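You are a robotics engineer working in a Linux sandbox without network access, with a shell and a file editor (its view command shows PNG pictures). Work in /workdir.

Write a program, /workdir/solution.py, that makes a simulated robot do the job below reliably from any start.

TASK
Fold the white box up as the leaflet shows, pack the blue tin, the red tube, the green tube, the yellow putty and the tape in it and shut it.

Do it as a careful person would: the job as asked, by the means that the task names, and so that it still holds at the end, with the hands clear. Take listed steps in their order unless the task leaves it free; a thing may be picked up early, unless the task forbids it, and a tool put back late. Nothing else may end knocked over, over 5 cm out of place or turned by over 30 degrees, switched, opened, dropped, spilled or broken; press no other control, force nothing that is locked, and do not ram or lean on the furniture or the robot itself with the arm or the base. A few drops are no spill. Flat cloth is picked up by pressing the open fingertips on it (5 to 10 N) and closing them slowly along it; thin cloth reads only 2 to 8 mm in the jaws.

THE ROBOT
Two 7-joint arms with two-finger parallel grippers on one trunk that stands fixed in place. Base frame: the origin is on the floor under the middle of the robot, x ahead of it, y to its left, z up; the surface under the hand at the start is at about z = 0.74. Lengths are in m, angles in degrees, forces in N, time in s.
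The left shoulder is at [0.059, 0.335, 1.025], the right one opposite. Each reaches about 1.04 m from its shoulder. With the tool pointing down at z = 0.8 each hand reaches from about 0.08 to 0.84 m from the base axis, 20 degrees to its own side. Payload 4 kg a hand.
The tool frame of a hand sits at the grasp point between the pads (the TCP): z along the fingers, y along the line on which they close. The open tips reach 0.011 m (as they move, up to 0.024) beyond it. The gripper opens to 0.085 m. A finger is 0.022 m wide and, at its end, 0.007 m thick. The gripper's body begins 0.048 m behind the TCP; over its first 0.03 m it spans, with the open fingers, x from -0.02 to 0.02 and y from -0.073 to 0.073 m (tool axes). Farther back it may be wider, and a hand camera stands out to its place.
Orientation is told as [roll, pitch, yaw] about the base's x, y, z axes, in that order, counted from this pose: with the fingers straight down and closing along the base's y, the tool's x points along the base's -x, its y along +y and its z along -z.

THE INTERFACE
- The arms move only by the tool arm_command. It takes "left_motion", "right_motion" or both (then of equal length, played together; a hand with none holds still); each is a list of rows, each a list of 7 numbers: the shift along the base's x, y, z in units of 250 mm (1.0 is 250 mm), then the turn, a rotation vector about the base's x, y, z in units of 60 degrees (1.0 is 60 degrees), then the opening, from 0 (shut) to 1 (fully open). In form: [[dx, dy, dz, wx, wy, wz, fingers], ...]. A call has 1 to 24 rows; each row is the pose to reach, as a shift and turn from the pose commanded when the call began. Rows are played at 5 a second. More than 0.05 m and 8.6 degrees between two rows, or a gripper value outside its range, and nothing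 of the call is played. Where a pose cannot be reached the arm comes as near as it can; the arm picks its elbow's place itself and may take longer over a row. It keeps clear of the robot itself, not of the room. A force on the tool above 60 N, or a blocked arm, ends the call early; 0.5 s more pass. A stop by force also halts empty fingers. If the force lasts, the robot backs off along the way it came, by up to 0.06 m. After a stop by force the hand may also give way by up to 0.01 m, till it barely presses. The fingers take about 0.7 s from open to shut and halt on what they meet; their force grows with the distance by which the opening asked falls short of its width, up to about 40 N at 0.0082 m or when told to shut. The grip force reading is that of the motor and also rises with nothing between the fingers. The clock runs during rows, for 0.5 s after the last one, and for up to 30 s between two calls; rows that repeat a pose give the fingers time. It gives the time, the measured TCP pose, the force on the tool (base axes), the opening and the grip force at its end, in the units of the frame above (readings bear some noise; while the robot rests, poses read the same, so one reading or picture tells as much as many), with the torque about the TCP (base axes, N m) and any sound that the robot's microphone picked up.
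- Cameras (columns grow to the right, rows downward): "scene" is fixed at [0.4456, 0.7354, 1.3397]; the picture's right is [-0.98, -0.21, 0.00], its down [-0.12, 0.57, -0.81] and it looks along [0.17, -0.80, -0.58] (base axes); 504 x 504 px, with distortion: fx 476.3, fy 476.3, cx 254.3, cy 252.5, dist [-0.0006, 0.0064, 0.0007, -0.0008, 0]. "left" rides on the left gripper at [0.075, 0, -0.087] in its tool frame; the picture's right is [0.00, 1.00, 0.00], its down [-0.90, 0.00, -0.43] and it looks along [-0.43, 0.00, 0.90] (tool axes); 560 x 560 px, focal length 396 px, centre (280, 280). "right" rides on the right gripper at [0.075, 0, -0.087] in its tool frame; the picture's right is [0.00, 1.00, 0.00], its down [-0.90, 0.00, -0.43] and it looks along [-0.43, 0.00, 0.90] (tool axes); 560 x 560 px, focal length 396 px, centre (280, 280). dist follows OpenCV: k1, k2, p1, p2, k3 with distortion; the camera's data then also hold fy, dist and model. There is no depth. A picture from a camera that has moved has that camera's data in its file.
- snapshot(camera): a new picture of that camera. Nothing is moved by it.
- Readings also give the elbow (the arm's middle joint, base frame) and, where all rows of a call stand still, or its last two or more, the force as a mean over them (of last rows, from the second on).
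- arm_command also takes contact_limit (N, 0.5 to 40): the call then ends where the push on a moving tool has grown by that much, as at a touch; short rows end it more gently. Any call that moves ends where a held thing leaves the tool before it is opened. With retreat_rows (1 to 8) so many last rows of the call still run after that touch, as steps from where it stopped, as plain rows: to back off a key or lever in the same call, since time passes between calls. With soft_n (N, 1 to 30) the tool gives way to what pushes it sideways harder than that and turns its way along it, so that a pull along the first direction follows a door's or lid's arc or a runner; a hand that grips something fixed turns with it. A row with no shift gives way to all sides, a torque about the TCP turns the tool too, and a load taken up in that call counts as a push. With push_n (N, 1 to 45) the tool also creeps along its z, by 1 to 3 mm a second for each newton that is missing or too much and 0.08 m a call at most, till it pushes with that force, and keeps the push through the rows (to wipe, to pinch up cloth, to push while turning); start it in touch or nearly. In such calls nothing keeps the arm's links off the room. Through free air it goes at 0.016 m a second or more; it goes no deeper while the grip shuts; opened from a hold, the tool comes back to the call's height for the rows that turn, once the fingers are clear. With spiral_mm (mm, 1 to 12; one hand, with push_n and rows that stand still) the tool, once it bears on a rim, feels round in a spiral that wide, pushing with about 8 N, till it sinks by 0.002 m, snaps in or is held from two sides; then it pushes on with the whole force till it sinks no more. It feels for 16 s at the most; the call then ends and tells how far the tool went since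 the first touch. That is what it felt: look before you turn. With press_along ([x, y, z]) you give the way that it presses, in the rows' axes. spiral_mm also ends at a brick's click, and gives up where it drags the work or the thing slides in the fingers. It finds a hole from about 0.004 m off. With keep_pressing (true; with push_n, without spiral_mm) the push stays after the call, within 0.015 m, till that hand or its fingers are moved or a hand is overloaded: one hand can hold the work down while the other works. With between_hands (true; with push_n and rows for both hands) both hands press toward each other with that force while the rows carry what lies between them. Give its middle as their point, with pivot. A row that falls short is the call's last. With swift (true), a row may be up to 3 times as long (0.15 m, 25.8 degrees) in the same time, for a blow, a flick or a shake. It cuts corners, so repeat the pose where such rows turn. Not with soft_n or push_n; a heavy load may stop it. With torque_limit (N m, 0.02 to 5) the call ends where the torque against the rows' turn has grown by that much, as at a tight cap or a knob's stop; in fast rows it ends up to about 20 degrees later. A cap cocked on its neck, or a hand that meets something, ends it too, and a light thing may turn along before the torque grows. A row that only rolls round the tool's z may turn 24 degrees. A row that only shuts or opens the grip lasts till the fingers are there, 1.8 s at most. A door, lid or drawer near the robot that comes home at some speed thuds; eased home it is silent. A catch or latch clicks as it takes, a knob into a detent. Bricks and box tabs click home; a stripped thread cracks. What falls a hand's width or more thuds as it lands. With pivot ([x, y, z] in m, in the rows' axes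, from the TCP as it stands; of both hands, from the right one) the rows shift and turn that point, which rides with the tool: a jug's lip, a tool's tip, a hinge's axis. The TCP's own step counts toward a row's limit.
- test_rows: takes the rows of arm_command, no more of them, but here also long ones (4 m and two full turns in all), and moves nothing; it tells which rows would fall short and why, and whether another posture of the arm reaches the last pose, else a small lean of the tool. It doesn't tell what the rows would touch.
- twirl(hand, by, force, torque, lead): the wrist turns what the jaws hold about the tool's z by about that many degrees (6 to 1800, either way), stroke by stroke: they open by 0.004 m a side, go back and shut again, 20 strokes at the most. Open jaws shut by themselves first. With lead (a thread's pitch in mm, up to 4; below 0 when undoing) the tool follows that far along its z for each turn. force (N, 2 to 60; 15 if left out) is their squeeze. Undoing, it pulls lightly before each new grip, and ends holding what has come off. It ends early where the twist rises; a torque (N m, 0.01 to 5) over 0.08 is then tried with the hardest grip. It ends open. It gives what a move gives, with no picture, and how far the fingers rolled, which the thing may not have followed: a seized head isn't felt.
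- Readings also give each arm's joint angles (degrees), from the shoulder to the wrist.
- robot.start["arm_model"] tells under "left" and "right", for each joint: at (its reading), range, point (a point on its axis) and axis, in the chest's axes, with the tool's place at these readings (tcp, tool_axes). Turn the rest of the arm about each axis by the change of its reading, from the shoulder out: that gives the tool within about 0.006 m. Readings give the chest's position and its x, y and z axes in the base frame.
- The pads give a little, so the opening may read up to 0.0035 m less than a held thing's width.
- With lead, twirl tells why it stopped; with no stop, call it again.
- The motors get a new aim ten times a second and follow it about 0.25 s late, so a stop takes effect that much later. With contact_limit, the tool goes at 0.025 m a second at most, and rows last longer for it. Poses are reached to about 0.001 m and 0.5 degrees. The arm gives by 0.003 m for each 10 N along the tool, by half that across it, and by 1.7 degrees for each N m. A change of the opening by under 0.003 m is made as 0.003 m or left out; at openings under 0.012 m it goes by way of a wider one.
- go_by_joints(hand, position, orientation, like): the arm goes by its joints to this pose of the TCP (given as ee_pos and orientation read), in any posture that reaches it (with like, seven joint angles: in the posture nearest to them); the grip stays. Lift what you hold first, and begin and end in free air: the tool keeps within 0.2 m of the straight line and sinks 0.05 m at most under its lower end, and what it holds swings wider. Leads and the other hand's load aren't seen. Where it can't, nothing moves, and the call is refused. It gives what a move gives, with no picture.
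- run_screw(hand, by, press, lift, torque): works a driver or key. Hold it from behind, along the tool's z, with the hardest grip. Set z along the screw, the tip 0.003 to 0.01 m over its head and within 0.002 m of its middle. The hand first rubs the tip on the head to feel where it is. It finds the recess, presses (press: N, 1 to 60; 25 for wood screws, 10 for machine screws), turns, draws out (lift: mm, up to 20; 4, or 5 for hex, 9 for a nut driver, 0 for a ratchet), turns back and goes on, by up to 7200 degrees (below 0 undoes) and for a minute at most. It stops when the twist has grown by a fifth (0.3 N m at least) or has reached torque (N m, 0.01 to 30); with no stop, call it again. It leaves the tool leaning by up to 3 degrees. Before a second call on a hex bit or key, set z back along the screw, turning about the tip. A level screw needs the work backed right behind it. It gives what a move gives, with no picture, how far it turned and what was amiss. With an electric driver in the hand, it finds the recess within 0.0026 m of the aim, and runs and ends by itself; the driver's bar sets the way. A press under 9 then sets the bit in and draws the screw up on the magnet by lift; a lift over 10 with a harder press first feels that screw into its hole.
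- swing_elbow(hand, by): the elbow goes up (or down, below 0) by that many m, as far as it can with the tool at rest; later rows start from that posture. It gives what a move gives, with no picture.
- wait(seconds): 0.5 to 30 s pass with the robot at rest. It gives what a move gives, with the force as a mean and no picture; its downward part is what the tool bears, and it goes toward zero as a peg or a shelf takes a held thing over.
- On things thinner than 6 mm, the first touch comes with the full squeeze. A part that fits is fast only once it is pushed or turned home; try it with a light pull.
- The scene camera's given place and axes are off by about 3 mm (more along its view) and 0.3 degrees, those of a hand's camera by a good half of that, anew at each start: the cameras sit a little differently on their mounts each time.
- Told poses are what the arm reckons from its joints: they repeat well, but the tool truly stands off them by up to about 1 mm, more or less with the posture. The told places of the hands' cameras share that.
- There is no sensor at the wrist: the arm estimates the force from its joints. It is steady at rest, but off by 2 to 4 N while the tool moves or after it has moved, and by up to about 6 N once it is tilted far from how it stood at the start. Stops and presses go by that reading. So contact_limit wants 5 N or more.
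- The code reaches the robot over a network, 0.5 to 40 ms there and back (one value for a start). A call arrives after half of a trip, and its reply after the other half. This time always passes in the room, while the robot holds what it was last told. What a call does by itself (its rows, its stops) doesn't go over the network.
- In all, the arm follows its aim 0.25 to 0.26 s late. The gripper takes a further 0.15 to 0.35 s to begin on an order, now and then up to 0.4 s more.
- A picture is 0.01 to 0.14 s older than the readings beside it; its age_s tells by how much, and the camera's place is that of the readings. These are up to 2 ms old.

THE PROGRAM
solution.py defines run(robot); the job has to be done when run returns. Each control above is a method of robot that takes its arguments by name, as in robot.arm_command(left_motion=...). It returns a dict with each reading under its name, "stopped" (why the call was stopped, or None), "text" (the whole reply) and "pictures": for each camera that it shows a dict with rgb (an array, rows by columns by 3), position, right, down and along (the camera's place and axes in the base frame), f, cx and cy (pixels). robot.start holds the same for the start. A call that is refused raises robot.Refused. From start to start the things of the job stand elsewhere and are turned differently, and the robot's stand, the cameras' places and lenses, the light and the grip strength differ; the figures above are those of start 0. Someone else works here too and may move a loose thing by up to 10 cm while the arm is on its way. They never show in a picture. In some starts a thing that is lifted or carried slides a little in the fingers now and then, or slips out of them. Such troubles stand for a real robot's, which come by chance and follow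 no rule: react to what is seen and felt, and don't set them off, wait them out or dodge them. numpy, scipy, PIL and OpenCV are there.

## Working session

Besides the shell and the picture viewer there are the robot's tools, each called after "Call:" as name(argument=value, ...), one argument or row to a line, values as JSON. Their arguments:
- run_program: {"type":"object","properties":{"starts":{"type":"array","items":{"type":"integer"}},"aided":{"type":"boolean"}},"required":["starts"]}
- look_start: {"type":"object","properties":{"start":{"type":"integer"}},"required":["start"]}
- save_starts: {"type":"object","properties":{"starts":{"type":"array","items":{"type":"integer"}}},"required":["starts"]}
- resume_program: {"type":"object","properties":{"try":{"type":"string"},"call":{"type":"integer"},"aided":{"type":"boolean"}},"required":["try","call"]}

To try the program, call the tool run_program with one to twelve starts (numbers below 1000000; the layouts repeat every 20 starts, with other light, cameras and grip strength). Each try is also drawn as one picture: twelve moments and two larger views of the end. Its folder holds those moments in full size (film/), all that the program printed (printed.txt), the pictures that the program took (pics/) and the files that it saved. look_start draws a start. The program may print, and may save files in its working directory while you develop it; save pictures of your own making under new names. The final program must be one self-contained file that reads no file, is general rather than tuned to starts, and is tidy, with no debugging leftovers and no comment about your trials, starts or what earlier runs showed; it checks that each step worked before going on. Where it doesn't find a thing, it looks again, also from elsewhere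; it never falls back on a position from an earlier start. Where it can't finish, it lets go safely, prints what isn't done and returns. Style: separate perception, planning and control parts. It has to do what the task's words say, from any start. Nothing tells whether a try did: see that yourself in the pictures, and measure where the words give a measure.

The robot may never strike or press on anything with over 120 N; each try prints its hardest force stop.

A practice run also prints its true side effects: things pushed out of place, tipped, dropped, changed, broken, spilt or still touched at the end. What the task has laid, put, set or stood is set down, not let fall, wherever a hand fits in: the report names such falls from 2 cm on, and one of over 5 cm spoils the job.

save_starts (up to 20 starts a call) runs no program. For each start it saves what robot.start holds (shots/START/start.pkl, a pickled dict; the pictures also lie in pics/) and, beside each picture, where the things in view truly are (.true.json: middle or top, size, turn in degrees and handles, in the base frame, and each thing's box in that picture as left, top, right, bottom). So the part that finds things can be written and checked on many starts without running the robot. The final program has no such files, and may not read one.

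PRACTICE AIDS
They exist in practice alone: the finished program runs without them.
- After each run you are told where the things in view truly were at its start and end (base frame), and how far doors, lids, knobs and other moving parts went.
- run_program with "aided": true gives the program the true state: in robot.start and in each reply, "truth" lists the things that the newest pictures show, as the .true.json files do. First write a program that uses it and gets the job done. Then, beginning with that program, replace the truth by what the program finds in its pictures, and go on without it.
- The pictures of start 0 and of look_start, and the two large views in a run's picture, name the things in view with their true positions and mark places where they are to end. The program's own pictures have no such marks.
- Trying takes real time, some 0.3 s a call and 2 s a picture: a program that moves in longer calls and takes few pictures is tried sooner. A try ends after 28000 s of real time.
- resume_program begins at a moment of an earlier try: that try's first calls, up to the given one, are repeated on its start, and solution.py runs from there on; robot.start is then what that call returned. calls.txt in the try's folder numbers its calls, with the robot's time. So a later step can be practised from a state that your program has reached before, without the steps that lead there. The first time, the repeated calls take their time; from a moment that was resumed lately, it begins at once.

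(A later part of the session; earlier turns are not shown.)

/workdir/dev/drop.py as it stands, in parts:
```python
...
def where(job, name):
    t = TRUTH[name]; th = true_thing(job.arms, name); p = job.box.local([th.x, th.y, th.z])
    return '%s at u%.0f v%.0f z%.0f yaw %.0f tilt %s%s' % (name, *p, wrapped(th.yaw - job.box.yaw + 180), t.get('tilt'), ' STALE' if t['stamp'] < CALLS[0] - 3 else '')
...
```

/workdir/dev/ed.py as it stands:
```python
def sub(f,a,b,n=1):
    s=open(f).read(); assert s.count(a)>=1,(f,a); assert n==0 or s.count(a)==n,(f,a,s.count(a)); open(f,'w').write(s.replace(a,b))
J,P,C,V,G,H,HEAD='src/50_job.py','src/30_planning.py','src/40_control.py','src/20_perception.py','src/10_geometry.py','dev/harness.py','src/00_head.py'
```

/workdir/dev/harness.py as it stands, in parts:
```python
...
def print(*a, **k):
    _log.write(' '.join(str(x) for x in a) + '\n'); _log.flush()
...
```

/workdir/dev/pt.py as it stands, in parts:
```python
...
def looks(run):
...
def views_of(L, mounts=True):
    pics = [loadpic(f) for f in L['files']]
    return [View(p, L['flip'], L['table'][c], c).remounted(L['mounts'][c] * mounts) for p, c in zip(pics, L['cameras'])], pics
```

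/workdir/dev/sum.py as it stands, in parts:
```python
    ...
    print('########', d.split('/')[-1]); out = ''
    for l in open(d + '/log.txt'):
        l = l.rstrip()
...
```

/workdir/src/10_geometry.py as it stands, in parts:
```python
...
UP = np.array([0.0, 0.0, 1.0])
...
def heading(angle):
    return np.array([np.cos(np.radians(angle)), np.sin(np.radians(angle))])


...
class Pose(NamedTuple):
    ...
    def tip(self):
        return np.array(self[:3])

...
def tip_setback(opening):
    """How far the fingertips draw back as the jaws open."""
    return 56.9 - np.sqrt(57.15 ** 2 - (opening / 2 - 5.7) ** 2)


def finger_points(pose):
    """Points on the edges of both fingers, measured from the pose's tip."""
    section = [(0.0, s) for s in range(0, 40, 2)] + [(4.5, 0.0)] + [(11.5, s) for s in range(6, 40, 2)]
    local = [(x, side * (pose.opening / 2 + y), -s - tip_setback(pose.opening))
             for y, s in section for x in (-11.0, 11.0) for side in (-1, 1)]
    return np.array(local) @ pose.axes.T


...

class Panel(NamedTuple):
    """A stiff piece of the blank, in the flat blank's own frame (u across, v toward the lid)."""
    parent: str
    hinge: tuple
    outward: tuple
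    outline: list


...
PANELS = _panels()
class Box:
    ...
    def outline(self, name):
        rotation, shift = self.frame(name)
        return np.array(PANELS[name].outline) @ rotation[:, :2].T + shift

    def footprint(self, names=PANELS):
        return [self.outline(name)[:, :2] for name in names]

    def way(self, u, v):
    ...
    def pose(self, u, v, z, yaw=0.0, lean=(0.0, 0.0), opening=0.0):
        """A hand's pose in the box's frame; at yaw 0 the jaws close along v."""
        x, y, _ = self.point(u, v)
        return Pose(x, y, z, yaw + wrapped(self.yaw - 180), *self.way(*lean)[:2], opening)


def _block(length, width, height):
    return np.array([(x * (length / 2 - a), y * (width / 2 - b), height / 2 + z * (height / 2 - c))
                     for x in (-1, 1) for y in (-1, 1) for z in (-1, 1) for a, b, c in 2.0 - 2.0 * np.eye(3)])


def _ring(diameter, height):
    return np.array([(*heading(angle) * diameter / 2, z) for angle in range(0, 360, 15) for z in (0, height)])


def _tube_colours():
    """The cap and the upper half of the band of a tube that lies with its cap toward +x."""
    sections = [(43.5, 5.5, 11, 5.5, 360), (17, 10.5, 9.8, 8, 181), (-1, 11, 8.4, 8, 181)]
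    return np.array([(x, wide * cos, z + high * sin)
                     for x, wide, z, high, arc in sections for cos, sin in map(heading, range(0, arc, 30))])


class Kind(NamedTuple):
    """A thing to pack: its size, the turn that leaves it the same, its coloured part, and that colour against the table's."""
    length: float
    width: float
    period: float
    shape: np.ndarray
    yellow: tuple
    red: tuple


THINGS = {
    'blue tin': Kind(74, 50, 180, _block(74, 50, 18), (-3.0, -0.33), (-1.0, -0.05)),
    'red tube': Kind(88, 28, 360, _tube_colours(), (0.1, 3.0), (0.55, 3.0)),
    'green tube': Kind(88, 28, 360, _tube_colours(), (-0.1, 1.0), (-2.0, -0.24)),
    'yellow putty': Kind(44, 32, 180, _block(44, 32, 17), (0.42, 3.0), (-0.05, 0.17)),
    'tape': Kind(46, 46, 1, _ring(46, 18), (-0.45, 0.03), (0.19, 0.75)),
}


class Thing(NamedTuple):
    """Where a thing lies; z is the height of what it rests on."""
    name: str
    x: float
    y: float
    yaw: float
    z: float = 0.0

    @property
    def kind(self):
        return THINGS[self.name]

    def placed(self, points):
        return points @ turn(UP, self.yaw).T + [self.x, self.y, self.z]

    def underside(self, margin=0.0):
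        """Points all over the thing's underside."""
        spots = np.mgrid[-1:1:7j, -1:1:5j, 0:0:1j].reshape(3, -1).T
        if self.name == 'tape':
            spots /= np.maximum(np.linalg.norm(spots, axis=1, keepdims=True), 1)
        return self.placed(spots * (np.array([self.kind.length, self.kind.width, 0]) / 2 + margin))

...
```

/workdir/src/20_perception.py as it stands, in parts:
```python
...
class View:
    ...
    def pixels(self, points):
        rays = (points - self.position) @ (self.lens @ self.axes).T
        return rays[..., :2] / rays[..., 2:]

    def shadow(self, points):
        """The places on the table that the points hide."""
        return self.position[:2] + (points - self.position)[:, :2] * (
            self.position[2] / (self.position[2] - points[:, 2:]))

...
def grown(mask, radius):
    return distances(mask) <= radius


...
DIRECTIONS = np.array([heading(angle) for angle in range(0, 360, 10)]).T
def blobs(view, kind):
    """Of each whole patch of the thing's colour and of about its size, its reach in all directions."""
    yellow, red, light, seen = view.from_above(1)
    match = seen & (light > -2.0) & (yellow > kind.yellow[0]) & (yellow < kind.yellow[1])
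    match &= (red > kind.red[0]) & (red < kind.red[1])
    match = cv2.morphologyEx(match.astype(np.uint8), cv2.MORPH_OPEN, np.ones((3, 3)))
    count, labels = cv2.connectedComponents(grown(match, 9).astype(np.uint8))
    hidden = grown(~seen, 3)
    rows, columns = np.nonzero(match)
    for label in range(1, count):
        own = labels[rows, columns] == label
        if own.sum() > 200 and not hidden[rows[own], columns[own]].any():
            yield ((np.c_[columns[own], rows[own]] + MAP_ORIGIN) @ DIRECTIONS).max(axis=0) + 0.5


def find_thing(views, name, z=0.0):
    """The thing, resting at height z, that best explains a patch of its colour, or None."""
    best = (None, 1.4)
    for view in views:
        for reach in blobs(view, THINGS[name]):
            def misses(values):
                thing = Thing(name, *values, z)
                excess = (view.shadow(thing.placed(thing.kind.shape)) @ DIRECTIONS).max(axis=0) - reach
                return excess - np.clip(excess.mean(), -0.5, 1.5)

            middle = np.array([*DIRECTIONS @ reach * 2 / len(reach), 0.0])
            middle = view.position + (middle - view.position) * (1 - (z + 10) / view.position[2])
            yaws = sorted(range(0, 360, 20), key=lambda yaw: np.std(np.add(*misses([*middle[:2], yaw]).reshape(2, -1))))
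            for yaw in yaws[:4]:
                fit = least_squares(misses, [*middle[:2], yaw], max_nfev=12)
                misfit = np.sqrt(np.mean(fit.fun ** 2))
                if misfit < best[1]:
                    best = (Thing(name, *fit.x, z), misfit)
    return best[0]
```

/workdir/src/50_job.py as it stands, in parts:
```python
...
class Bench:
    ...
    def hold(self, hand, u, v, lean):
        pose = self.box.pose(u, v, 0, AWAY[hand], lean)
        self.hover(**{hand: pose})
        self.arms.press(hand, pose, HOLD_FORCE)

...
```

```bash
cd /workdir && cat src/[0-5]*.py > solution.py && cp -r src snap/src_059 && grep -H -B2 -A4 "TROUBLE in \(pack\|clear_zone\)" runs/0[3-5]*/log.txt | grep -v "^runs/059" | cut -c1-260 | sed 's/^runs\///; s/\/log.txt//' | head -90; ls runs | tail -30; ls runs/059_start140
```

```text
037_start9-    width 22.4
037_start9-   !! stopped in row 14 (right hand): the held thing left the tool; the commanded pose is now the measured one
037_start9:  TROUBLE in pack : stopped in row 14 (right hand): the held thing left the tool; the commanded pose is now the measured one call 119 {'left': array([359.8, 469.8, 169.6, 180. ,   0. ,   0.1,  85. ]), 'right': array([ 529.7, -215.3,   5
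037_start9-  look true 129 84 180.1/0 err [ 1.5  0.6 -0.1] FRONT=90 TOP=82(90) INNER=97(90) BACK=21 LID=9 FLAP=54 NS=89 NFE=90 NBE=82 NW=88 FS=89 FFE=90 FBE=83 FW=86 t=780
037_start9-== pack green tube call 128
037_start9-    close right green tube None
037_start9-    close right green tube 504 -238 10 z8 err -0.2 -0.1 -1
--
037_start9-    width 42.4
037_start9-   !! stopped in row 16 (right hand): the held thing left the tool; the commanded pose is now the measured one
037_start9:  TROUBLE in pack : stopped in row 16 (right hand): the held thing left the tool; the commanded pose is now the measured one call 180 {'left': array([359.5, 470.4, 170. , 179.7,   0.1,   0.1,  85. ]), 'right': array([ 530.7,  -85.2,   3
037_start9-  look true 129 84 180.1/0 err [ 1.3  0.8 -0. ] FRONT=90 TOP=82(90) INNER=97(90) BACK=21 LID=9 FLAP=54 NS=89 NFE=90 NBE=82 NW=88 FS=89 FFE=90 FBE=83 FW=86 t=874
037_start9-== pack tape call 189
037_start9-    close right tape None
037_start9-    close right tape 529 -139 86 z9 err 0.6 -0.6 0
--
046_start0-    width 43.6
046_start0-   !! right hand out of reach, approached as far as the arm can: row 5 (row 5: joint 4 at its end (1 is at the shoulder); short by 0.016 m and 1.0 degrees)
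046_start0:  TROUBLE in pack : a pose is out of reach call 515 {'left': array([508.9, 470. , 170. , 180. ,   0. ,   0. ,  85. ]), 'right': array([ 659.3,   90.2,   30.5, -171.7,   -0.2,   -0.1,   34. ])}
046_start0-   !! right hand out of reach, approached as far as the arm can: row 6 (row 6: joint 4 at its end (1 is at the shoulder); short by 0.012 m and 0.0 degrees)
046_start0-  TROUBLE in let_go : a pose is out of reach call 519 {'left': array([508.9, 470. , 170. , 180. ,   0. ,   0. ,  85. ]), 'right': array([ 657.5,   88.8,   62.4, -171.7,   -0.5,   -0.2,   55.6])}
046_start0-Stopped: a pose is out of reach.  Not done: pack the tape, see that all is packed, shut the lid
046_start0-== end call 520 real 493 cpu 35
--
049_start16-    close left tape 454 304 -16 z9 err 0.1 -0.7 0 
049_start16-    carry tape left turn 180 lean [0. 0.] gap 12 to [457.4 105.3   0.3] call 599
049_start16:  TROUBLE in pack : the tape is not in the jaws call 602 {'left': array([454.1, 303.3,   2. , 150. ,   0. ,   0. ,  34. ]), 'right': array([ 410.1, -470. ,  170. , -180. ,    0. ,    0. ,   85. ])}
049_start16-  look true 110 83 180.2/0 err [ 0.7  0.3 -0.1]  t=1103
049_start16-== pack tape call 615
049_start16-    close left tape 478 239 -12 z9 err 0.7 -0.1 0 
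049_start16-    carry tape left turn 180 lean [0. 0.] gap 12 to [457.8 104.3   0.1] call 621
--
049_start18-    close right tape 696 -127 -126 z9 err -1.1 1.0 0 
049_start18-    carry tape right turn 180 lean [0. 0.] gap 12 to [556.2 105.6   0.6] call 626
049_start18:  TROUBLE in pack : the tape is not in the jaws call 629 {'left': array([508., 470., 170., 180.,   0.,   0.,  85.]), 'right': array([ 694.9, -126. ,    2. , -150. ,    0. ,    0. ,   34. ])}
049_start18-  look true 111 84 180.6/0 err [ 0.6  0.3 -0. ]  t=1149
049_start18-== pack tape call 642
049_start18-    close right tape 689 -187 -127 z9 err -0.5 0.0 0 views 2
049_start18-    close right tape 689 -187 -127 z9 err -0.3 0.3 0 
--
052_start104-    width 50.8
052_start104-   !! stopped in row 5 (left hand): the held thing left the tool; the commanded pose is now the measured one
052_start104:  TROUBLE in pack : stopped in row 5 (left hand): the held thing left the tool; the commanded pose is now the measured one call 505 {'left': array([707.1, 171.9,  32.1, 180. ,  -0.2,   6.9,  38. ]), 'right': array([ 459.8, -469.7,  16
052_start104-  look true 110 84 180.6/0 err [ 1.7  1.4 -0.1]  t=983
052_start104-== pack blue tin call 518
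052_start104-    close left blue tin 705 173 180 z9 err 0.5 0.4 -1 views 2
052_start104-    close left blue tin 705 173 180 z9 err -0.2 0.6 -1 
--
052_start104-    width 50.0
052_start104-   !! stopped in row 3 (left hand): the held thing left the tool; the commanded pose is now the measured one
052_start104:  TROUBLE in pack : stopped in row 3 (left hand): the held thing left the tool; the commanded pose is now the measured one call 538 {'left': array([704.6, 173.1,  31.6, 179.4,  -0. ,  -0.1,  38. ]), 'right': array([ 458.7, -470. ,  16
052_start104-  look true 110 84 180.6/0 err [ 1.5  1.2 -0.1]  t=1024
052_start104-== pack blue tin call 551
052_start104-    close left blue tin 706 172 -179 z9 err 0.8 0.9 -1 
052_start104-    carry blue tin left turn 270 lean [0. 0.] gap 12 to [441.9 120.2 180.5] call 557
--
052_start104-    width 22.4
052_start104-   !! stopped in row 1 (left hand): the held thing left the tool; the commanded pose is now the measured one
052_start104:  TROUBLE in pack : stopped in row 1 (left hand): the held thing left the tool; the commanded pose is now the measured one call 579 {'left': array([464. , 314.1,  34.6, 186. ,   0.1,   0.1,   9. ]), 'right': array([ 458.7, -470.1,  16
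052_start104-  look true 110 84 180.6/0 err [ 1.8  1.4 -0.4]  t=1083
052_start104-== pack red tube call 592
052_start104-    close left red tube 438 320 12 z8 err 0.4 0.0 0 
052_start104-    carry red tube left turn 180 lean [0. 0.] gap 12 to [438.5  68.5   0.2] call 598
--
052_start110-    width 22.7
052_start110-   !! stopped in row 9 (right hand): the held thing left the tool; the commanded pose is now the measured one
052_start110:  TROUBLE in pack : stopped in row 9 (right hand): the held thing left the tool; the commanded pose is now the measured one call 511 {'left': array([359.4, 469.4, 170.4, 180.3,   0. ,  -0.2,  85. ]), 'right': array([ 544.3, -353.7,   
052_start110-  look true 131 83 180.1/0 err [0.6 1.4 0.2]  t=993
052_start110-== pack green tube call 524
052_start110-    close right green tube 489 -368 0 z8 err -2.0 0.1 -1 views 3
052_start110-    close right green tube 489 -368 0 z8 err -1.9 -0.2 -1 
--
055_start120-    width 32.0
055_start120-   !! stopped in row 5 (right hand): the held thing left the tool; the commanded pose is now the measured one
055_start120:  TROUBLE in pack : stopped in row 5 (right hand): the held thing left the tool; the commanded pose is now the measured one call 521 {'left': array([508.9, 469.6, 169.1, 180. ,  -0.1,   0.1,  85. ]), 'right': array([ 664.3, -299.8,   
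055_start120-  look true 113 83 180.5/0 err [0.4 0.8 0.2]  t=1019
055_start120-== pack yellow putty call 534
055_start120-    close right yellow putty 641 -334 -127 z8 err 0.8 -0.8 0 
055_start120-    carry yellow putty right turn 180 lean [0. 0.] gap 12 to [561.5  45.7   0.7] call 540
--
055_start120-    width 44.0
055_start120-   !! stopped in row 15 (right hand): the held thing left the tool; the commanded pose is now the measured one
055_start120:  TROUBLE in pack : stopped in row 15 (right hand): the held thing left the tool; the commanded pose is now the measured one call 572 {'left': array([509.1, 470. , 169.9, 179.8,  -0. ,  -0.2,  85. ]), 'right': array([ 662.5,  -12.9,  
055_start120-  look true 113 82 180.0/0 err [0.7 0.7 0.3]  t=1090
055_start120-== pack tape call 585
055_start120-    close right tape 662 -69 -9 z9 err 0.9 -0.5 0 views 4
055_start120-    close right tape 662 -69 -9 z9 err 1.1 -0.2 0 
--
055_start131-    width 32.1
055_start131-   !! stopped in row 15 (right hand): the held thing left the tool; the commanded pose is now the measured one
051_start18
052_start101
052_start104
052_start107
052_start110
052_start115
052_start119
053_start115
054_start110
055_start120
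055_start122
055_start123
055_start126
055_start129
055_start130
055_start131
055_start132
055_start133
055_start134
055_start135
055_start137
056_start126
057_start130
058_start130
059_start140
059_start142
059_start146
059_start149
059_start151
059_start155
calls.txt
film
film.png
jlog.pkl
log.txt
looks.pkl
pics
printed.txt
solution.py
states.pkl
```

```bash
cd /workdir && grep -h "DROP\|GAVE" runs/059*/log.txt | cut -c1-200; cat dev/pt.py; nproc; python3 -c "import mujoco" 
```

```text
  DROP from [ 18. -35.  54.] -> blue tin at u5 v-39 z11 yaw -180 tilt 0
  DROP from [ -1. -21.  63.] -> red tube at u35 v29 z10 yaw -28 tilt 10
  GAVE UP red tube at u35 v28 z10 yaw -28 tilt 10 call 528
  DROP from [-32.  63.  63.] -> green tube at u-29 v66 z10 yaw 10 tilt 10
  GAVE UP green tube at u-30 v66 z10 yaw 10 tilt 10 call 574
  DROP from [-133.   82.   62.] -> yellow putty at u-147 v88 z8 yaw -168 tilt 0
  DROP from [-47. -21.  61.] -> tape at u-48 v-14 z21 yaw -172 tilt 150
  DROP from [-113.   62.   54.] -> blue tin at u-128 v64 z9 yaw 147 tilt 0
  DROP from [ 6. 17. 63.] -> red tube at u-116 v411 z8 yaw 19 tilt 10
  DROP from [ -37. -122.   62.] -> green tube at u-25 v-159 z8 yaw -11 tilt 10
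  DROP from [-64.   1.  62.] -> yellow putty at u-33 v-28 z21 yaw -2 tilt 148
  DROP from [-105.  -95.   61.] -> tape at u-126 v-121 z9 yaw -100 tilt 0
  DROP from [-21. -24.  54.] -> blue tin at u-42 v-22 z11 yaw -5 tilt 0
  GAVE UP blue tin at u-38 v-23 z11 yaw -4 tilt 0 call 515
  DROP from [ 12. -98.  63.] -> red tube at u53 v-117 z8 yaw 42 tilt 10
  DROP from [-50.  67.  63.] -> green tube at u-42 v63 z29 yaw -1 tilt 36
  GAVE UP green tube at u-42 v64 z29 yaw -1 tilt 36 call 603
  DROP from [-99.  64.  62.] -> yellow putty at u-121 v75 z8 yaw 179 tilt 0
  DROP from [-99.  34.  61.] -> tape at u-115 v53 z9 yaw -170 tilt 0
  DROP from [ 18. -35.  54.] -> blue tin at u-11 v-43 z27 yaw 9 tilt 90
  GAVE UP blue tin at u-13 v-47 z27 yaw 9 tilt 90 call 624
  DROP from [  -1. -119.   62.] -> red tube at u28 v-124 z8 yaw 4 tilt 10
  GAVE UP red tube at u28 v-124 z8 yaw 4 tilt 10 call 669
  DROP from [-13.  59.  63.] -> green tube at u-5 v65 z10 yaw -3 tilt 10
  GAVE UP green tube at u-5 v65 z10 yaw -3 tilt 10 call 715
  DROP from [-49.  39.  62.] -> yellow putty at u-63 v54 z24 yaw -65 tilt 90
  GAVE UP yellow putty at u-63 v55 z24 yaw -65 tilt 90 call 876
  DROP from [-64.  -2.  61.] -> tape at u-139 v23 z9 yaw 124 tilt 180
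  DROP from [ 18. -54.  54.] -> blue tin at u43 v-153 z9 yaw -40 tilt 180
  DROP from [-57. -77.  63.] -> red tube at u-36 v-99 z8 yaw -6 tilt 10
  GAVE UP red tube at u-36 v-100 z8 yaw -6 tilt 10 call 539
  DROP from [-125.   82.   63.] -> green tube at u-123 v113 z8 yaw 10 tilt 10
  DROP from [-116.   73.   62.] -> yellow putty at u-145 v87 z8 yaw 6 tilt 0
  DROP from [-64.  -3.  61.] -> tape at u-99 v46 z21 yaw 90 tilt 90
  GAVE UP tape at u-99 v44 z21 yaw 90 tilt 90 call 909
  DROP from [ 18. -35.  54.] -> blue tin at u4 v-39 z11 yaw 178 tilt 0
  DROP from [-69.  49.  63.] -> red tube at u-35 v61 z10 yaw -3 tilt 10
  GAVE UP red tube at u-35 v61 z10 yaw -3 tilt 10 call 603
  DROP from [-107.   78.   63.] -> green tube at u-100 v86 z13 yaw 2 tilt 32
  DROP from [-100.   64.   62.] -> yellow putty at u-105 v66 z8 yaw -176 tilt 0
  DROP from [-81.  16.  61.] -> tape at u-106 v43 z9 yaw -102 tilt 0
"""perception test helpers"""
import sys, glob, json, pickle, time; sys.path.insert(0, '/workdir/tmp')
exec(''.join(open(f).read() for f in sorted(glob.glob('/workdir/src/[0-3]*.py'))))
from rect import loadpic
from truth import load
np.set_printoptions(precision=1, suppress=True, linewidth=200)
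def overlay(view, pic, box, things=()):
    im = np.clip(pic['rgb'] * (150 / np.percentile(pic['rgb'], 70)), 0, 255).astype(np.uint8)[..., ::-1].copy()
    ch, ends, out, found = outline_matches(box, view, 3); px = rim_pixels(box, view)[0]
    for p in px: cv2.circle(im, tuple(np.round(p * 16).astype(int)), 8, (255, 0, 0), -1, shift=4)
    for i, e, f in zip(ch, ends, found):
        good = f and np.linalg.norm(e - px[i]) < 2
        cv2.circle(im, tuple(np.round(px[i] * 16).astype(int)), 20, (0, 200, 0) if good else (0, 0, 255), -1, shift=4)
    for t in things:
        if t: cv2.polylines(im, [cv2.convexHull(np.round(view.pixels(t.placed(t.kind.shape))).astype(np.int32))], True, (255, 255, 0))
    return im
def run_pics(run):
    d = glob.glob('/workdir/runs/%s' % run)[0]
    return d, [f[:-4] for f in sorted(glob.glob(d + '/pics/*.png'), key=lambda f: int(f.split('/')[-1].split('_')[0])) if not f.split('/')[-1].startswith('000')]
def looks(run):
    d, files = run_pics(run)
    Ls = pickle.load(open(d + '/looks.pkl', 'rb'))
    if run.startswith('037'):
        num = {int(f.split('/')[-1].split('_')[0]): f for f in files if 'scene' not in f}; off = 320
        for L in Ls:
            while not all(i + off in num and num[i + off].endswith(c) for i, c in zip(L['calls'], L['cameras'])): off += 1
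            L['files'] = [num[i + off] for i in L['calls']]
    for L in Ls:
        if 'files' not in L: L['files'] = [files[i] for i in L['calls']]
        L['run'] = d.split('/')[-1]
        yield L
def views_of(L, mounts=True):
    pics = [loadpic(f) for f in L['files']]
    return [View(p, L['flip'], L['table'][c], c).remounted(L['mounts'][c] * mounts) for p, c in zip(pics, L['cameras'])], pics
2
```

```bash
cd /workdir && cat > tmp/l1.py <<'E'
exec(open('dev/pt.py').read())
for run in ('059_start140','059_start142','059_start146','059_start149','059_start151','059_start155'):
    last=None
    for k,L in enumerate(looks(run)):
        if L['kind']!='thing': continue
        t=L['truth'][L['name']]
        key=(L['name'],tuple(np.round(np.array(t['centre'])*200)),t['tilt'])
        odd = t['centre'][2]>0.7535 
        if odd and key!=last: print(run,k,L['name'],len(L['calls']),L['found'] and np.round(L['found'][1:]),np.array(t['centre'])*1000,t['yaw'],t['tilt'])
        last=key
print(t); print(L['truth'].keys())
for n in THINGS: print(L['truth'][n])
E
python3 tmp/l1.py; sed -n '/DROP from \[-64.  -2/,$p' runs/059_start149/log.txt | head -20 | cut -c1-250; grep -n -B6 -A3 "force" runs/059_start149/log.txt | cut -c1-330 | head -40
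```

```text
059_start142 38 tape 2 [435. 104. 201.  26.] [ 435. -103.  765.] 118.0 45
059_start146 36 tape 1 [461. 101. 338.  21.] [461. 101. 769.] -144.0 0
059_start149 19 blue tin 4 None [391. 128. 767.] 9.0 90
059_start149 33 yellow putty 4 None [442.  27. 764.] -65.0 90
059_start149 45 blue tin 4 None [396.  56. 767.] 98.0 90
059_start151 29 green tube 1 [438.  25.   3.   2.] [440.  23. 755.] 4.0 70
059_start151 42 tape 4 None [558.  49. 761.] 89.0 90
059_start155 40 tape 1 [566. 102.  98.  16.] [561. 102. 761.] -112.0 29
{'name': 'tape', 'centre': [0.561, 0.102, 0.761], 'size': [0.046, 0.046, 0.018], 'yaw': -112.0, 'tilt': 29, 'foot_top_z': [0.738, 0.783], 'stamp': 742}
dict_keys(['white box', 'blue tin', 'white box inside', 'red tube', 'green tube', 'yellow putty', 'tape', 'white box lid flap', 'white box right side', 'white box lid', 'white box right back ear', 'white box left lid wing', 'white box right lid wing', 'white box right front ear', 'white box back wall', 'frame thumb nut', 'cream window mount', 'sheet rest', 'white box front wall', 'white box wall top', 'white box left side', 'white box inner wall', 'white box left back ear', 'easel upright', 'easel mast', 'poppy painting', 'white box left front ear', 'box leaflet', 'top clamp'])
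{'name': 'blue tin', 'centre': [0.507, 0.121, 0.751], 'size': [0.074, 0.05, 0.018], 'yaw': 176.0, 'tilt': 0, 'foot_top_z': [0.742, 0.76], 'stamp': 791}
{'name': 'red tube', 'centre': [0.547, 0.019, 0.75], 'size': [0.088, 0.028, 0.02], 'yaw': -6.0, 'tilt': 10, 'foot_top_z': [0.736, 0.765], 'stamp': 791}
{'name': 'green tube', 'centre': [0.486, 0.042, 0.75], 'size': [0.088, 0.028, 0.02], 'yaw': 24.0, 'tilt': 10, 'foot_top_z': [0.736, 0.765], 'stamp': 791}
{'name': 'yellow putty', 'centre': [0.558, 0.048, 0.751], 'size': [0.044, 0.032, 0.017], 'yaw': 175.0, 'tilt': 0, 'foot_top_z': [0.742, 0.759], 'stamp': 791}
{'name': 'tape', 'centre': [0.561, 0.102, 0.761], 'size': [0.046, 0.046, 0.018], 'yaw': -112.0, 'tilt': 29, 'foot_top_z': [0.738, 0.783], 'stamp': 791}
  DROP from [-64.  -2.  61.] -> tape at u-139 v23 z9 yaw 124 tilt 180
  look true 128 81 180.5/0 err [ 0.7  0.7 -0.2]  t=1471
== pack tape call 902
    close right tape None views 4
    close left tape 517 59 124 z9 err -0.4 0.2 0 
    carry tape left turn 180 lean [0. 0.] gap 12 to [425.2 102.5   0.3] call 936
    width 42.9
   !! stopped in row 8 (left hand): the force on the tool passed its limit at 60 N (the readings are from after the stop); the commanded pose is now the measured one
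  TROUBLE in pack : stopped in row 8 (left hand): the force on the tool passed its limit at 60 N (the readings are from after the stop); the commanded pose is now the measured one call 941 
  look true 128 80 180.5/0 err [ 0.7  1.1 -0.3]  t=1542
== pack tape call 955
    close left tape 427 97 158 z11 err -0.3 1.7 0 
    carry tape left turn 0 lean [0. 0.] gap 8 to [425.2 102.8 180.2] call 961
    width 44.9
    close left tape 428 102 -112 z11 err -0.5 -0.5 0 
== check_packing call 971
   ~~ hand gap 6 at row 11/17 {'left': array([478. ,  73.3, 270.3, 226. ,  -2.1,  -3.4,  85. ]), 'right': array([641.3,   3.9, 270.3, -81. , -13.3,  -7.3,  85. ])}
  LOOKED 3 times
  look BAD None true 195 43 270.2/0 err [19.4 -0.6  0.3]  t=1616
== pack blue tin call 1003
102-  look true 128 81 180.5/0 err [ 0.7  0.7 -0.2]  t=1471
103-== pack tape call 902
104-    close right tape None views 4
105-    close left tape 517 59 124 z9 err -0.4 0.2 0 
106-    carry tape left turn 180 lean [0. 0.] gap 12 to [425.2 102.5   0.3] call 936
107-    width 42.9
108:   !! stopped in row 8 (left hand): the force on the tool passed its limit at 60 N (the readings are from after the stop); the commanded pose is now the measured one
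109:  TROUBLE in pack : stopped in row 8 (left hand): the force on the tool passed its limit at 60 N (the readings are from after the stop); the commanded pose is now the measured one call 941 
110-  look true 128 80 180.5/0 err [ 0.7  1.1 -0.3]  t=1542
111-== pack tape call 955
112-    close left tape 427 97 158 z11 err -0.3 1.7 0 
```

```bash
cd /workdir && cat > tmp/l2.py <<'E'
exec(open('dev/pt.py').read())
ims=[]
for run,ks in (('059_start149',(19,33)),('059_start151',(42,)),('059_start142',(38,)),('059_start155',(40,)),('059_start151',(29,))):
    for k,L in enumerate(looks(run)):
        if k in ks:
            vs,ps=views_of(L); c=np.array(L['truth'][L['name']]['centre'])*L['flip']*1000-UP*740
            for v,p in zip(vs,ps):
                x,y=v.pixels(c).astype(int); im=np.clip(p['rgb']*(150/np.percentile(p['rgb'],70)),0,255).astype(np.uint8)[...,::-1]
                im=cv2.copyMakeBorder(im,200,200,200,200,cv2.BORDER_CONSTANT); ims.append(im[y+200-125:y+200+125,x+200-125:x+200+125])
ims+= [ims[0]*0]*(15-len(ims))
cv2.imwrite('tmp/m.png',np.vstack([np.hstack(ims[i:i+5]) for i in (0,5,10)]))
E
python3 tmp/l2.py
```

```text
Traceback (most recent call last):
  File "/workdir/tmp/l2.py", line 11, in <module>
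    cv2.imwrite('tmp/m.png',np.vstack([np.hstack(ims[i:i+5]) for i in (0,5,10)]))
                            ~~~~~~~~~^^^^^^^^^^^^^^^^^^^^^^^^^^^^^^^^^^^^^^^^^^^
ValueError: all the input array dimensions except for the concatenation axis must match exactly, but along dimension 1, the array at index 0 has size 1000 and the array at index 1 has size 500
```

View /workdir/tmp/m.png

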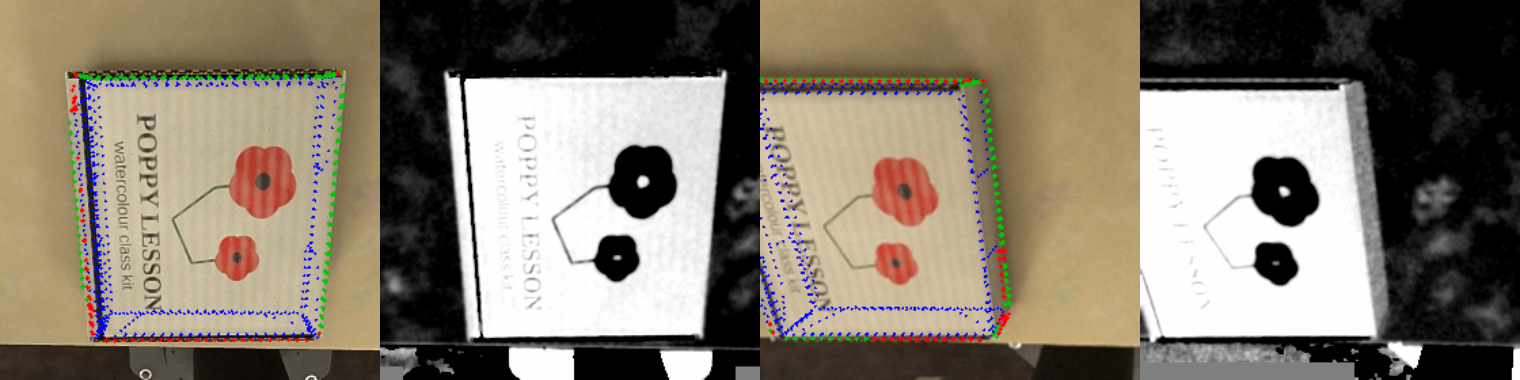

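```bash
cd /workdir && sed -i 's/im=cv2.copyMakeBorder.*/ims.append(cv2.getRectSubPix(np.ascontiguousarray(im),(250,250),(float(np.clip(x,125,435)),float(np.clip(y,125,435)))))/' tmp/l2.py && python3 tmp/l2.py
```

```text
(no output)
```

View /workdir/tmp/m.png

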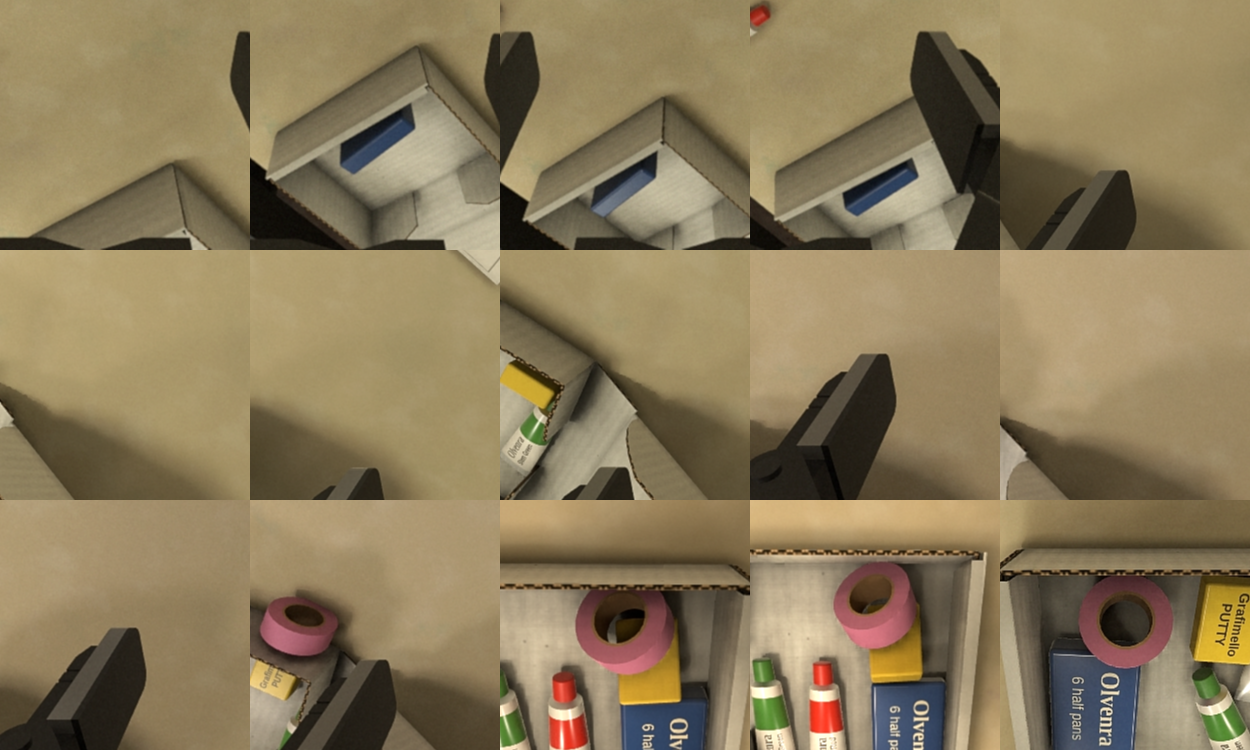

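```bash
cd /workdir && cat > tmp/ed1.py <<'E'
exec(open('dev/ed.py').read())
s=open(G).read()
a=s.index('def finger_points'); b=s.index('class Panel(')
s=s[:a]+'''FINGER = [(0.0, s) for s in range(0, 40, 2)] + [(4.5, 0.0)] + [(11.5, s) for s in range(6, 40, 2)]
KNUCKLE = [(11.5 + 1.3 * s, 38.0 + s) for s in range(3, 16, 3)]
HAND = np.array([(x, y, -72) for x in (-20, 0, 20) for y in range(-72, 73, 18)]
                + [(*heading(angle) * 44, -s) for angle in range(0, 360, 24) for s in (76, 120, 160)]
                + [(x, y, -98) for x in range(-65, 98, 18) for y in (-25, -8, 8, 25)])


def finger_points(pose, section=FINGER, edges=(-11.0, 11.0)):
    """Points on the edges of both fingers, measured from the pose's tip."""
    setback = tip_setback(pose.opening)
    local = [(x, side * (pose.opening / 2 + y), -s - setback) for y, s in section for x in edges for side in (-1, 1)]
    return np.array(local) @ pose.axes.T


def jaw_points(pose):
    """Points all over the fingers and their knuckles, in the room."""
    return finger_points(pose, FINGER[::2] + KNUCKLE, np.linspace(-11, 11, 5)) + pose.tip


def hand_points(pose):
    """Points on the palm, the wrist and the camera, in the room."""
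    return HAND @ pose.axes.T + pose.tip


'''+s[b:]
s=s.replace('FINGER[::2] + KNUCKLE','FINGER + KNUCKLE')
s=s.replace('''    def footprint(self, names=PANELS):
        return [self.outline(name)[:, :2] for name in names]
''','''    def footprint(self, names=PANELS):
        return [self.outline(name)[:, :2] for name in names]
''')
a=s.index('class Kind(')
s=s[:a]+'''class Kind(NamedTuple):
    """A thing to pack: its size, the turn that leaves it the same, its coloured part, and that colour against the table's."""
    length: float
    width: float
    height: float
    period: float
    shape: np.ndarray
    yellow: tuple
    red: tuple


THINGS = {
    'blue tin': Kind(74, 50, 18, 180, _block(74, 50, 18), (-3.0, -0.33), (-1.0, -0.05)),
    'red tube': Kind(88, 28, 20, 360, _tube_colours(), (0.1, 3.0), (0.55, 3.0)),
    'green tube': Kind(88, 28, 20, 360, _tube_colours(), (-0.1, 1.0), (-2.0, -0.24)),
    'yellow putty': Kind(44, 32, 17, 180, _block(44, 32, 17), (0.42, 3.0), (-0.05, 0.17)),
    'tape': Kind(46, 46, 18, 1, _ring(46, 18), (-0.45, 0.03), (0.19, 0.75)),
}


class Thing(NamedTuple):
    """How a thing lies: the middle of its underside, its yaw, and the tilt of one that has fallen."""
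    name: str
    x: float
    y: float
    yaw: float
    z: float = 0.0
    pitch: float = 0.0
    roll: float = 0.0

    @property
    def kind(self):
        return THINGS[self.name]

    @property
    def flat(self):
        return self.pitch == self.roll == 0

    @property
    def axes(self):
        return Rotation.from_euler('xyz', [self.roll, self.pitch, self.yaw], degrees=True).as_matrix()

    @property
    def handle(self):
        """The point at which the fingers take hold."""
        return self.placed(np.array([16.0 if 'tube' in self.name else 0.0, 0.0, self.kind.height / 2]))

    def placed(self, points):
        return points @ self.axes.T + [self.x, self.y, self.z]

    def body(self, margin=0.0):
        """Points all through the thing, made wider by the margin."""
        x, y, z = np.mgrid[-1:1:15j, -1:1:9j, -1:1:4j].reshape(3, -1)
        if self.name == 'tape':
            x, y = np.array([x, y]) / np.maximum(np.hypot(x, y), 1)
        if 'tube' in self.name:
            y, z = y * np.interp(x, (-1, 0, 0.7, 0.8), (1, 0.8, 0.8, 0.4)), z * np.interp(x, (-1, 0.7, 0.8), (0.1, 1, 0.5))
        length, width, height = self.kind[:3]
        return self.placed(np.c_[x * (length / 2 + margin), y * (width / 2 + margin), (z + 1) * height / 2])

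    def footprint(self):
        return cv2.convexHull(self.body()[:, :2].astype(np.float32))[:, 0]

    def distance(self, other):
        return np.hypot(self.x - other.x, self.y - other.y)


'''
open(G,'w').write(s)

s=open(V).read()
a=s.index('def find_thing(')
s=s[:a]+'''def patch_middle(view, reach, z):
    """The point at height z that hides the middle of a patch."""
    middle = np.array([*DIRECTIONS @ reach * 2 / len(reach), 0.0])
    return view.position + (middle - view.position) * (1 - z / view.position[2])


def overreach(points, view, reach):
    """In all directions, how far the points reach beyond a patch."""
    return (view.shadow(points) @ DIRECTIONS).max(axis=0) - reach


def find_thing(views, name, z=0.0):
    """The thing, lying flat at height z, that best explains a patch of its colour, or None."""
    best = (None, 1.4)
    for view in views:
        for reach in blobs(view, THINGS[name]):
            def misses(values):
                excess = overreach(Thing(name, *values, z).placed(THINGS[name].shape), view, reach)
                return excess - np.clip(excess.mean(), -0.5, 1.5)

            middle = patch_middle(view, reach, z + 10)
            yaws = sorted(range(0, 360, 20), key=lambda yaw: np.std(np.add(*misses([*middle[:2], yaw]).reshape(2, -1))))
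            for yaw in yaws[:4]:
                fit = least_squares(misses, [*middle[:2], yaw], max_nfev=12)
                misfit = np.sqrt(np.mean(fit.fun ** 2))
                if misfit < best[1]:
                    best = (Thing(name, *fit.x, z), misfit)
    return best[0]


def fit_fallen(patches, start):
    """Fits a thing's place, height and tilt to patches that may be partly hidden.  Gives the misfit and the thing."""
    shape = start.kind.shape
    stiffness = np.array([0.02, 0.01, 0.3 if 'tube' in start.name else 0.01])

    def misses(values):
        points = Thing(start.name, *values).placed(shape)
        excess = np.concatenate([overreach(points, view, reach) for view, reach in patches]) - 0.5
        return np.r_[np.where(excess > 0, np.arcsinh(excess), excess), (values[3:] - start[4:]) * stiffness]

    fit = least_squares(misses, start[1:], x_scale='jac', max_nfev=25)
    return np.sqrt(np.mean(fit.fun ** 2)), Thing(start.name, *fit.x)


def find_fallen(views, name):
    """The thing, however it lies, that best explains the patches that several views show at one place, or None."""
    kind = THINGS[name]
    patches = [(view, reach) for view in views for reach in blobs(view, kind)]
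    middles = np.reshape([patch_middle(*patch, 20) for patch in patches], (-1, 3))
    tilts = [(0, 0)] if 'tube' in name else [(0, 0), (0, 90), (89, 0), (0, 35), (35, 0)]
    fits = []
    for group in {tuple(np.flatnonzero(near)) for near in cdist(middles, middles) < 30 if near.sum() > 1}:
        for pitch, roll in tilts:
            for yaw in range(0, 360, 45):
                start = Thing(name, 0, 0, yaw, 0, pitch, roll)
                x, y, z = middles[list(group)].mean(axis=0) - start.placed(kind.shape).mean(axis=0)
                fits.append(fit_fallen([patches[k] for k in group], start._replace(x=x, y=y, z=z)))
    misfit, thing = min(fits, default=(np.inf, None), key=lambda fit: fit[0])
    return levelled(thing) if misfit < 1.2 else None


def levelled(thing):
    """A thing that is hardly tilted, as lying flat."""
    along, _, up = thing.axes.T
    if abs(up[2]) < np.cos(np.radians(10)):
        return thing
    x, y, z = thing.placed(UP * thing.kind.height / 2) - UP * thing.kind.height / 2
    return Thing(thing.name, x, y, np.degrees(np.arctan2(along[1], along[0])), z if z > 7 else 0.0)


'''
s=s.replace("grown(match, 9)","grown(match, 11)")
open(V,'w').write(s)
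E
python3 tmp/ed1.py && cat > tmp/l3.py <<'E'
exec(open('dev/pt.py').read())
_ff=fit_fallen; BEST=[9]
def fit_fallen(p,s):
    r=_ff(p,s); BEST[0]=min(BEST[0],r[0]); BEST.append(len(p)); return r
for run in sys.argv[1:]:
  for d in sorted(glob.glob('runs/'+run+'*')):
    for k,L in enumerate(looks(d[5:])):
        if L['kind']!='thing' or len(L['calls'])<3: continue
        t=L['truth'][L['name']]; vs,ps=views_of(L); c=np.array(t['centre'])*L['flip']*1000-UP*740
        BEST[:]=[9]; t0=time.time(); th=find_fallen(vs[-3:],L['name'])
        if BEST==[9]: continue
        print(d[5:],k,L['name'],'true',c,t['yaw']*L['flip'][1],t['tilt'],'| mis %.2f n%d'%(BEST[0],BEST[-1]), th and ('err',th.placed(UP*th.kind.height/2)-c,round(th.yaw),'tilt %.0f'%np.degrees(np.arccos(abs(th.axes[2,2])))), '%.1fs'%(time.time()-t0))
E
python3 tmp/l3.py 059 055 2>&1 | sed 's/array//' | cut -c1-200
```

```text
059_start140 29 yellow putty true [559.  48.  11.] -178.0 0 | mis 1.60 n3 None 0.5s
055_start120 24 yellow putty true [562.  44.  11.] -180.0 0 | mis 1.42 n3 None 0.6s
```

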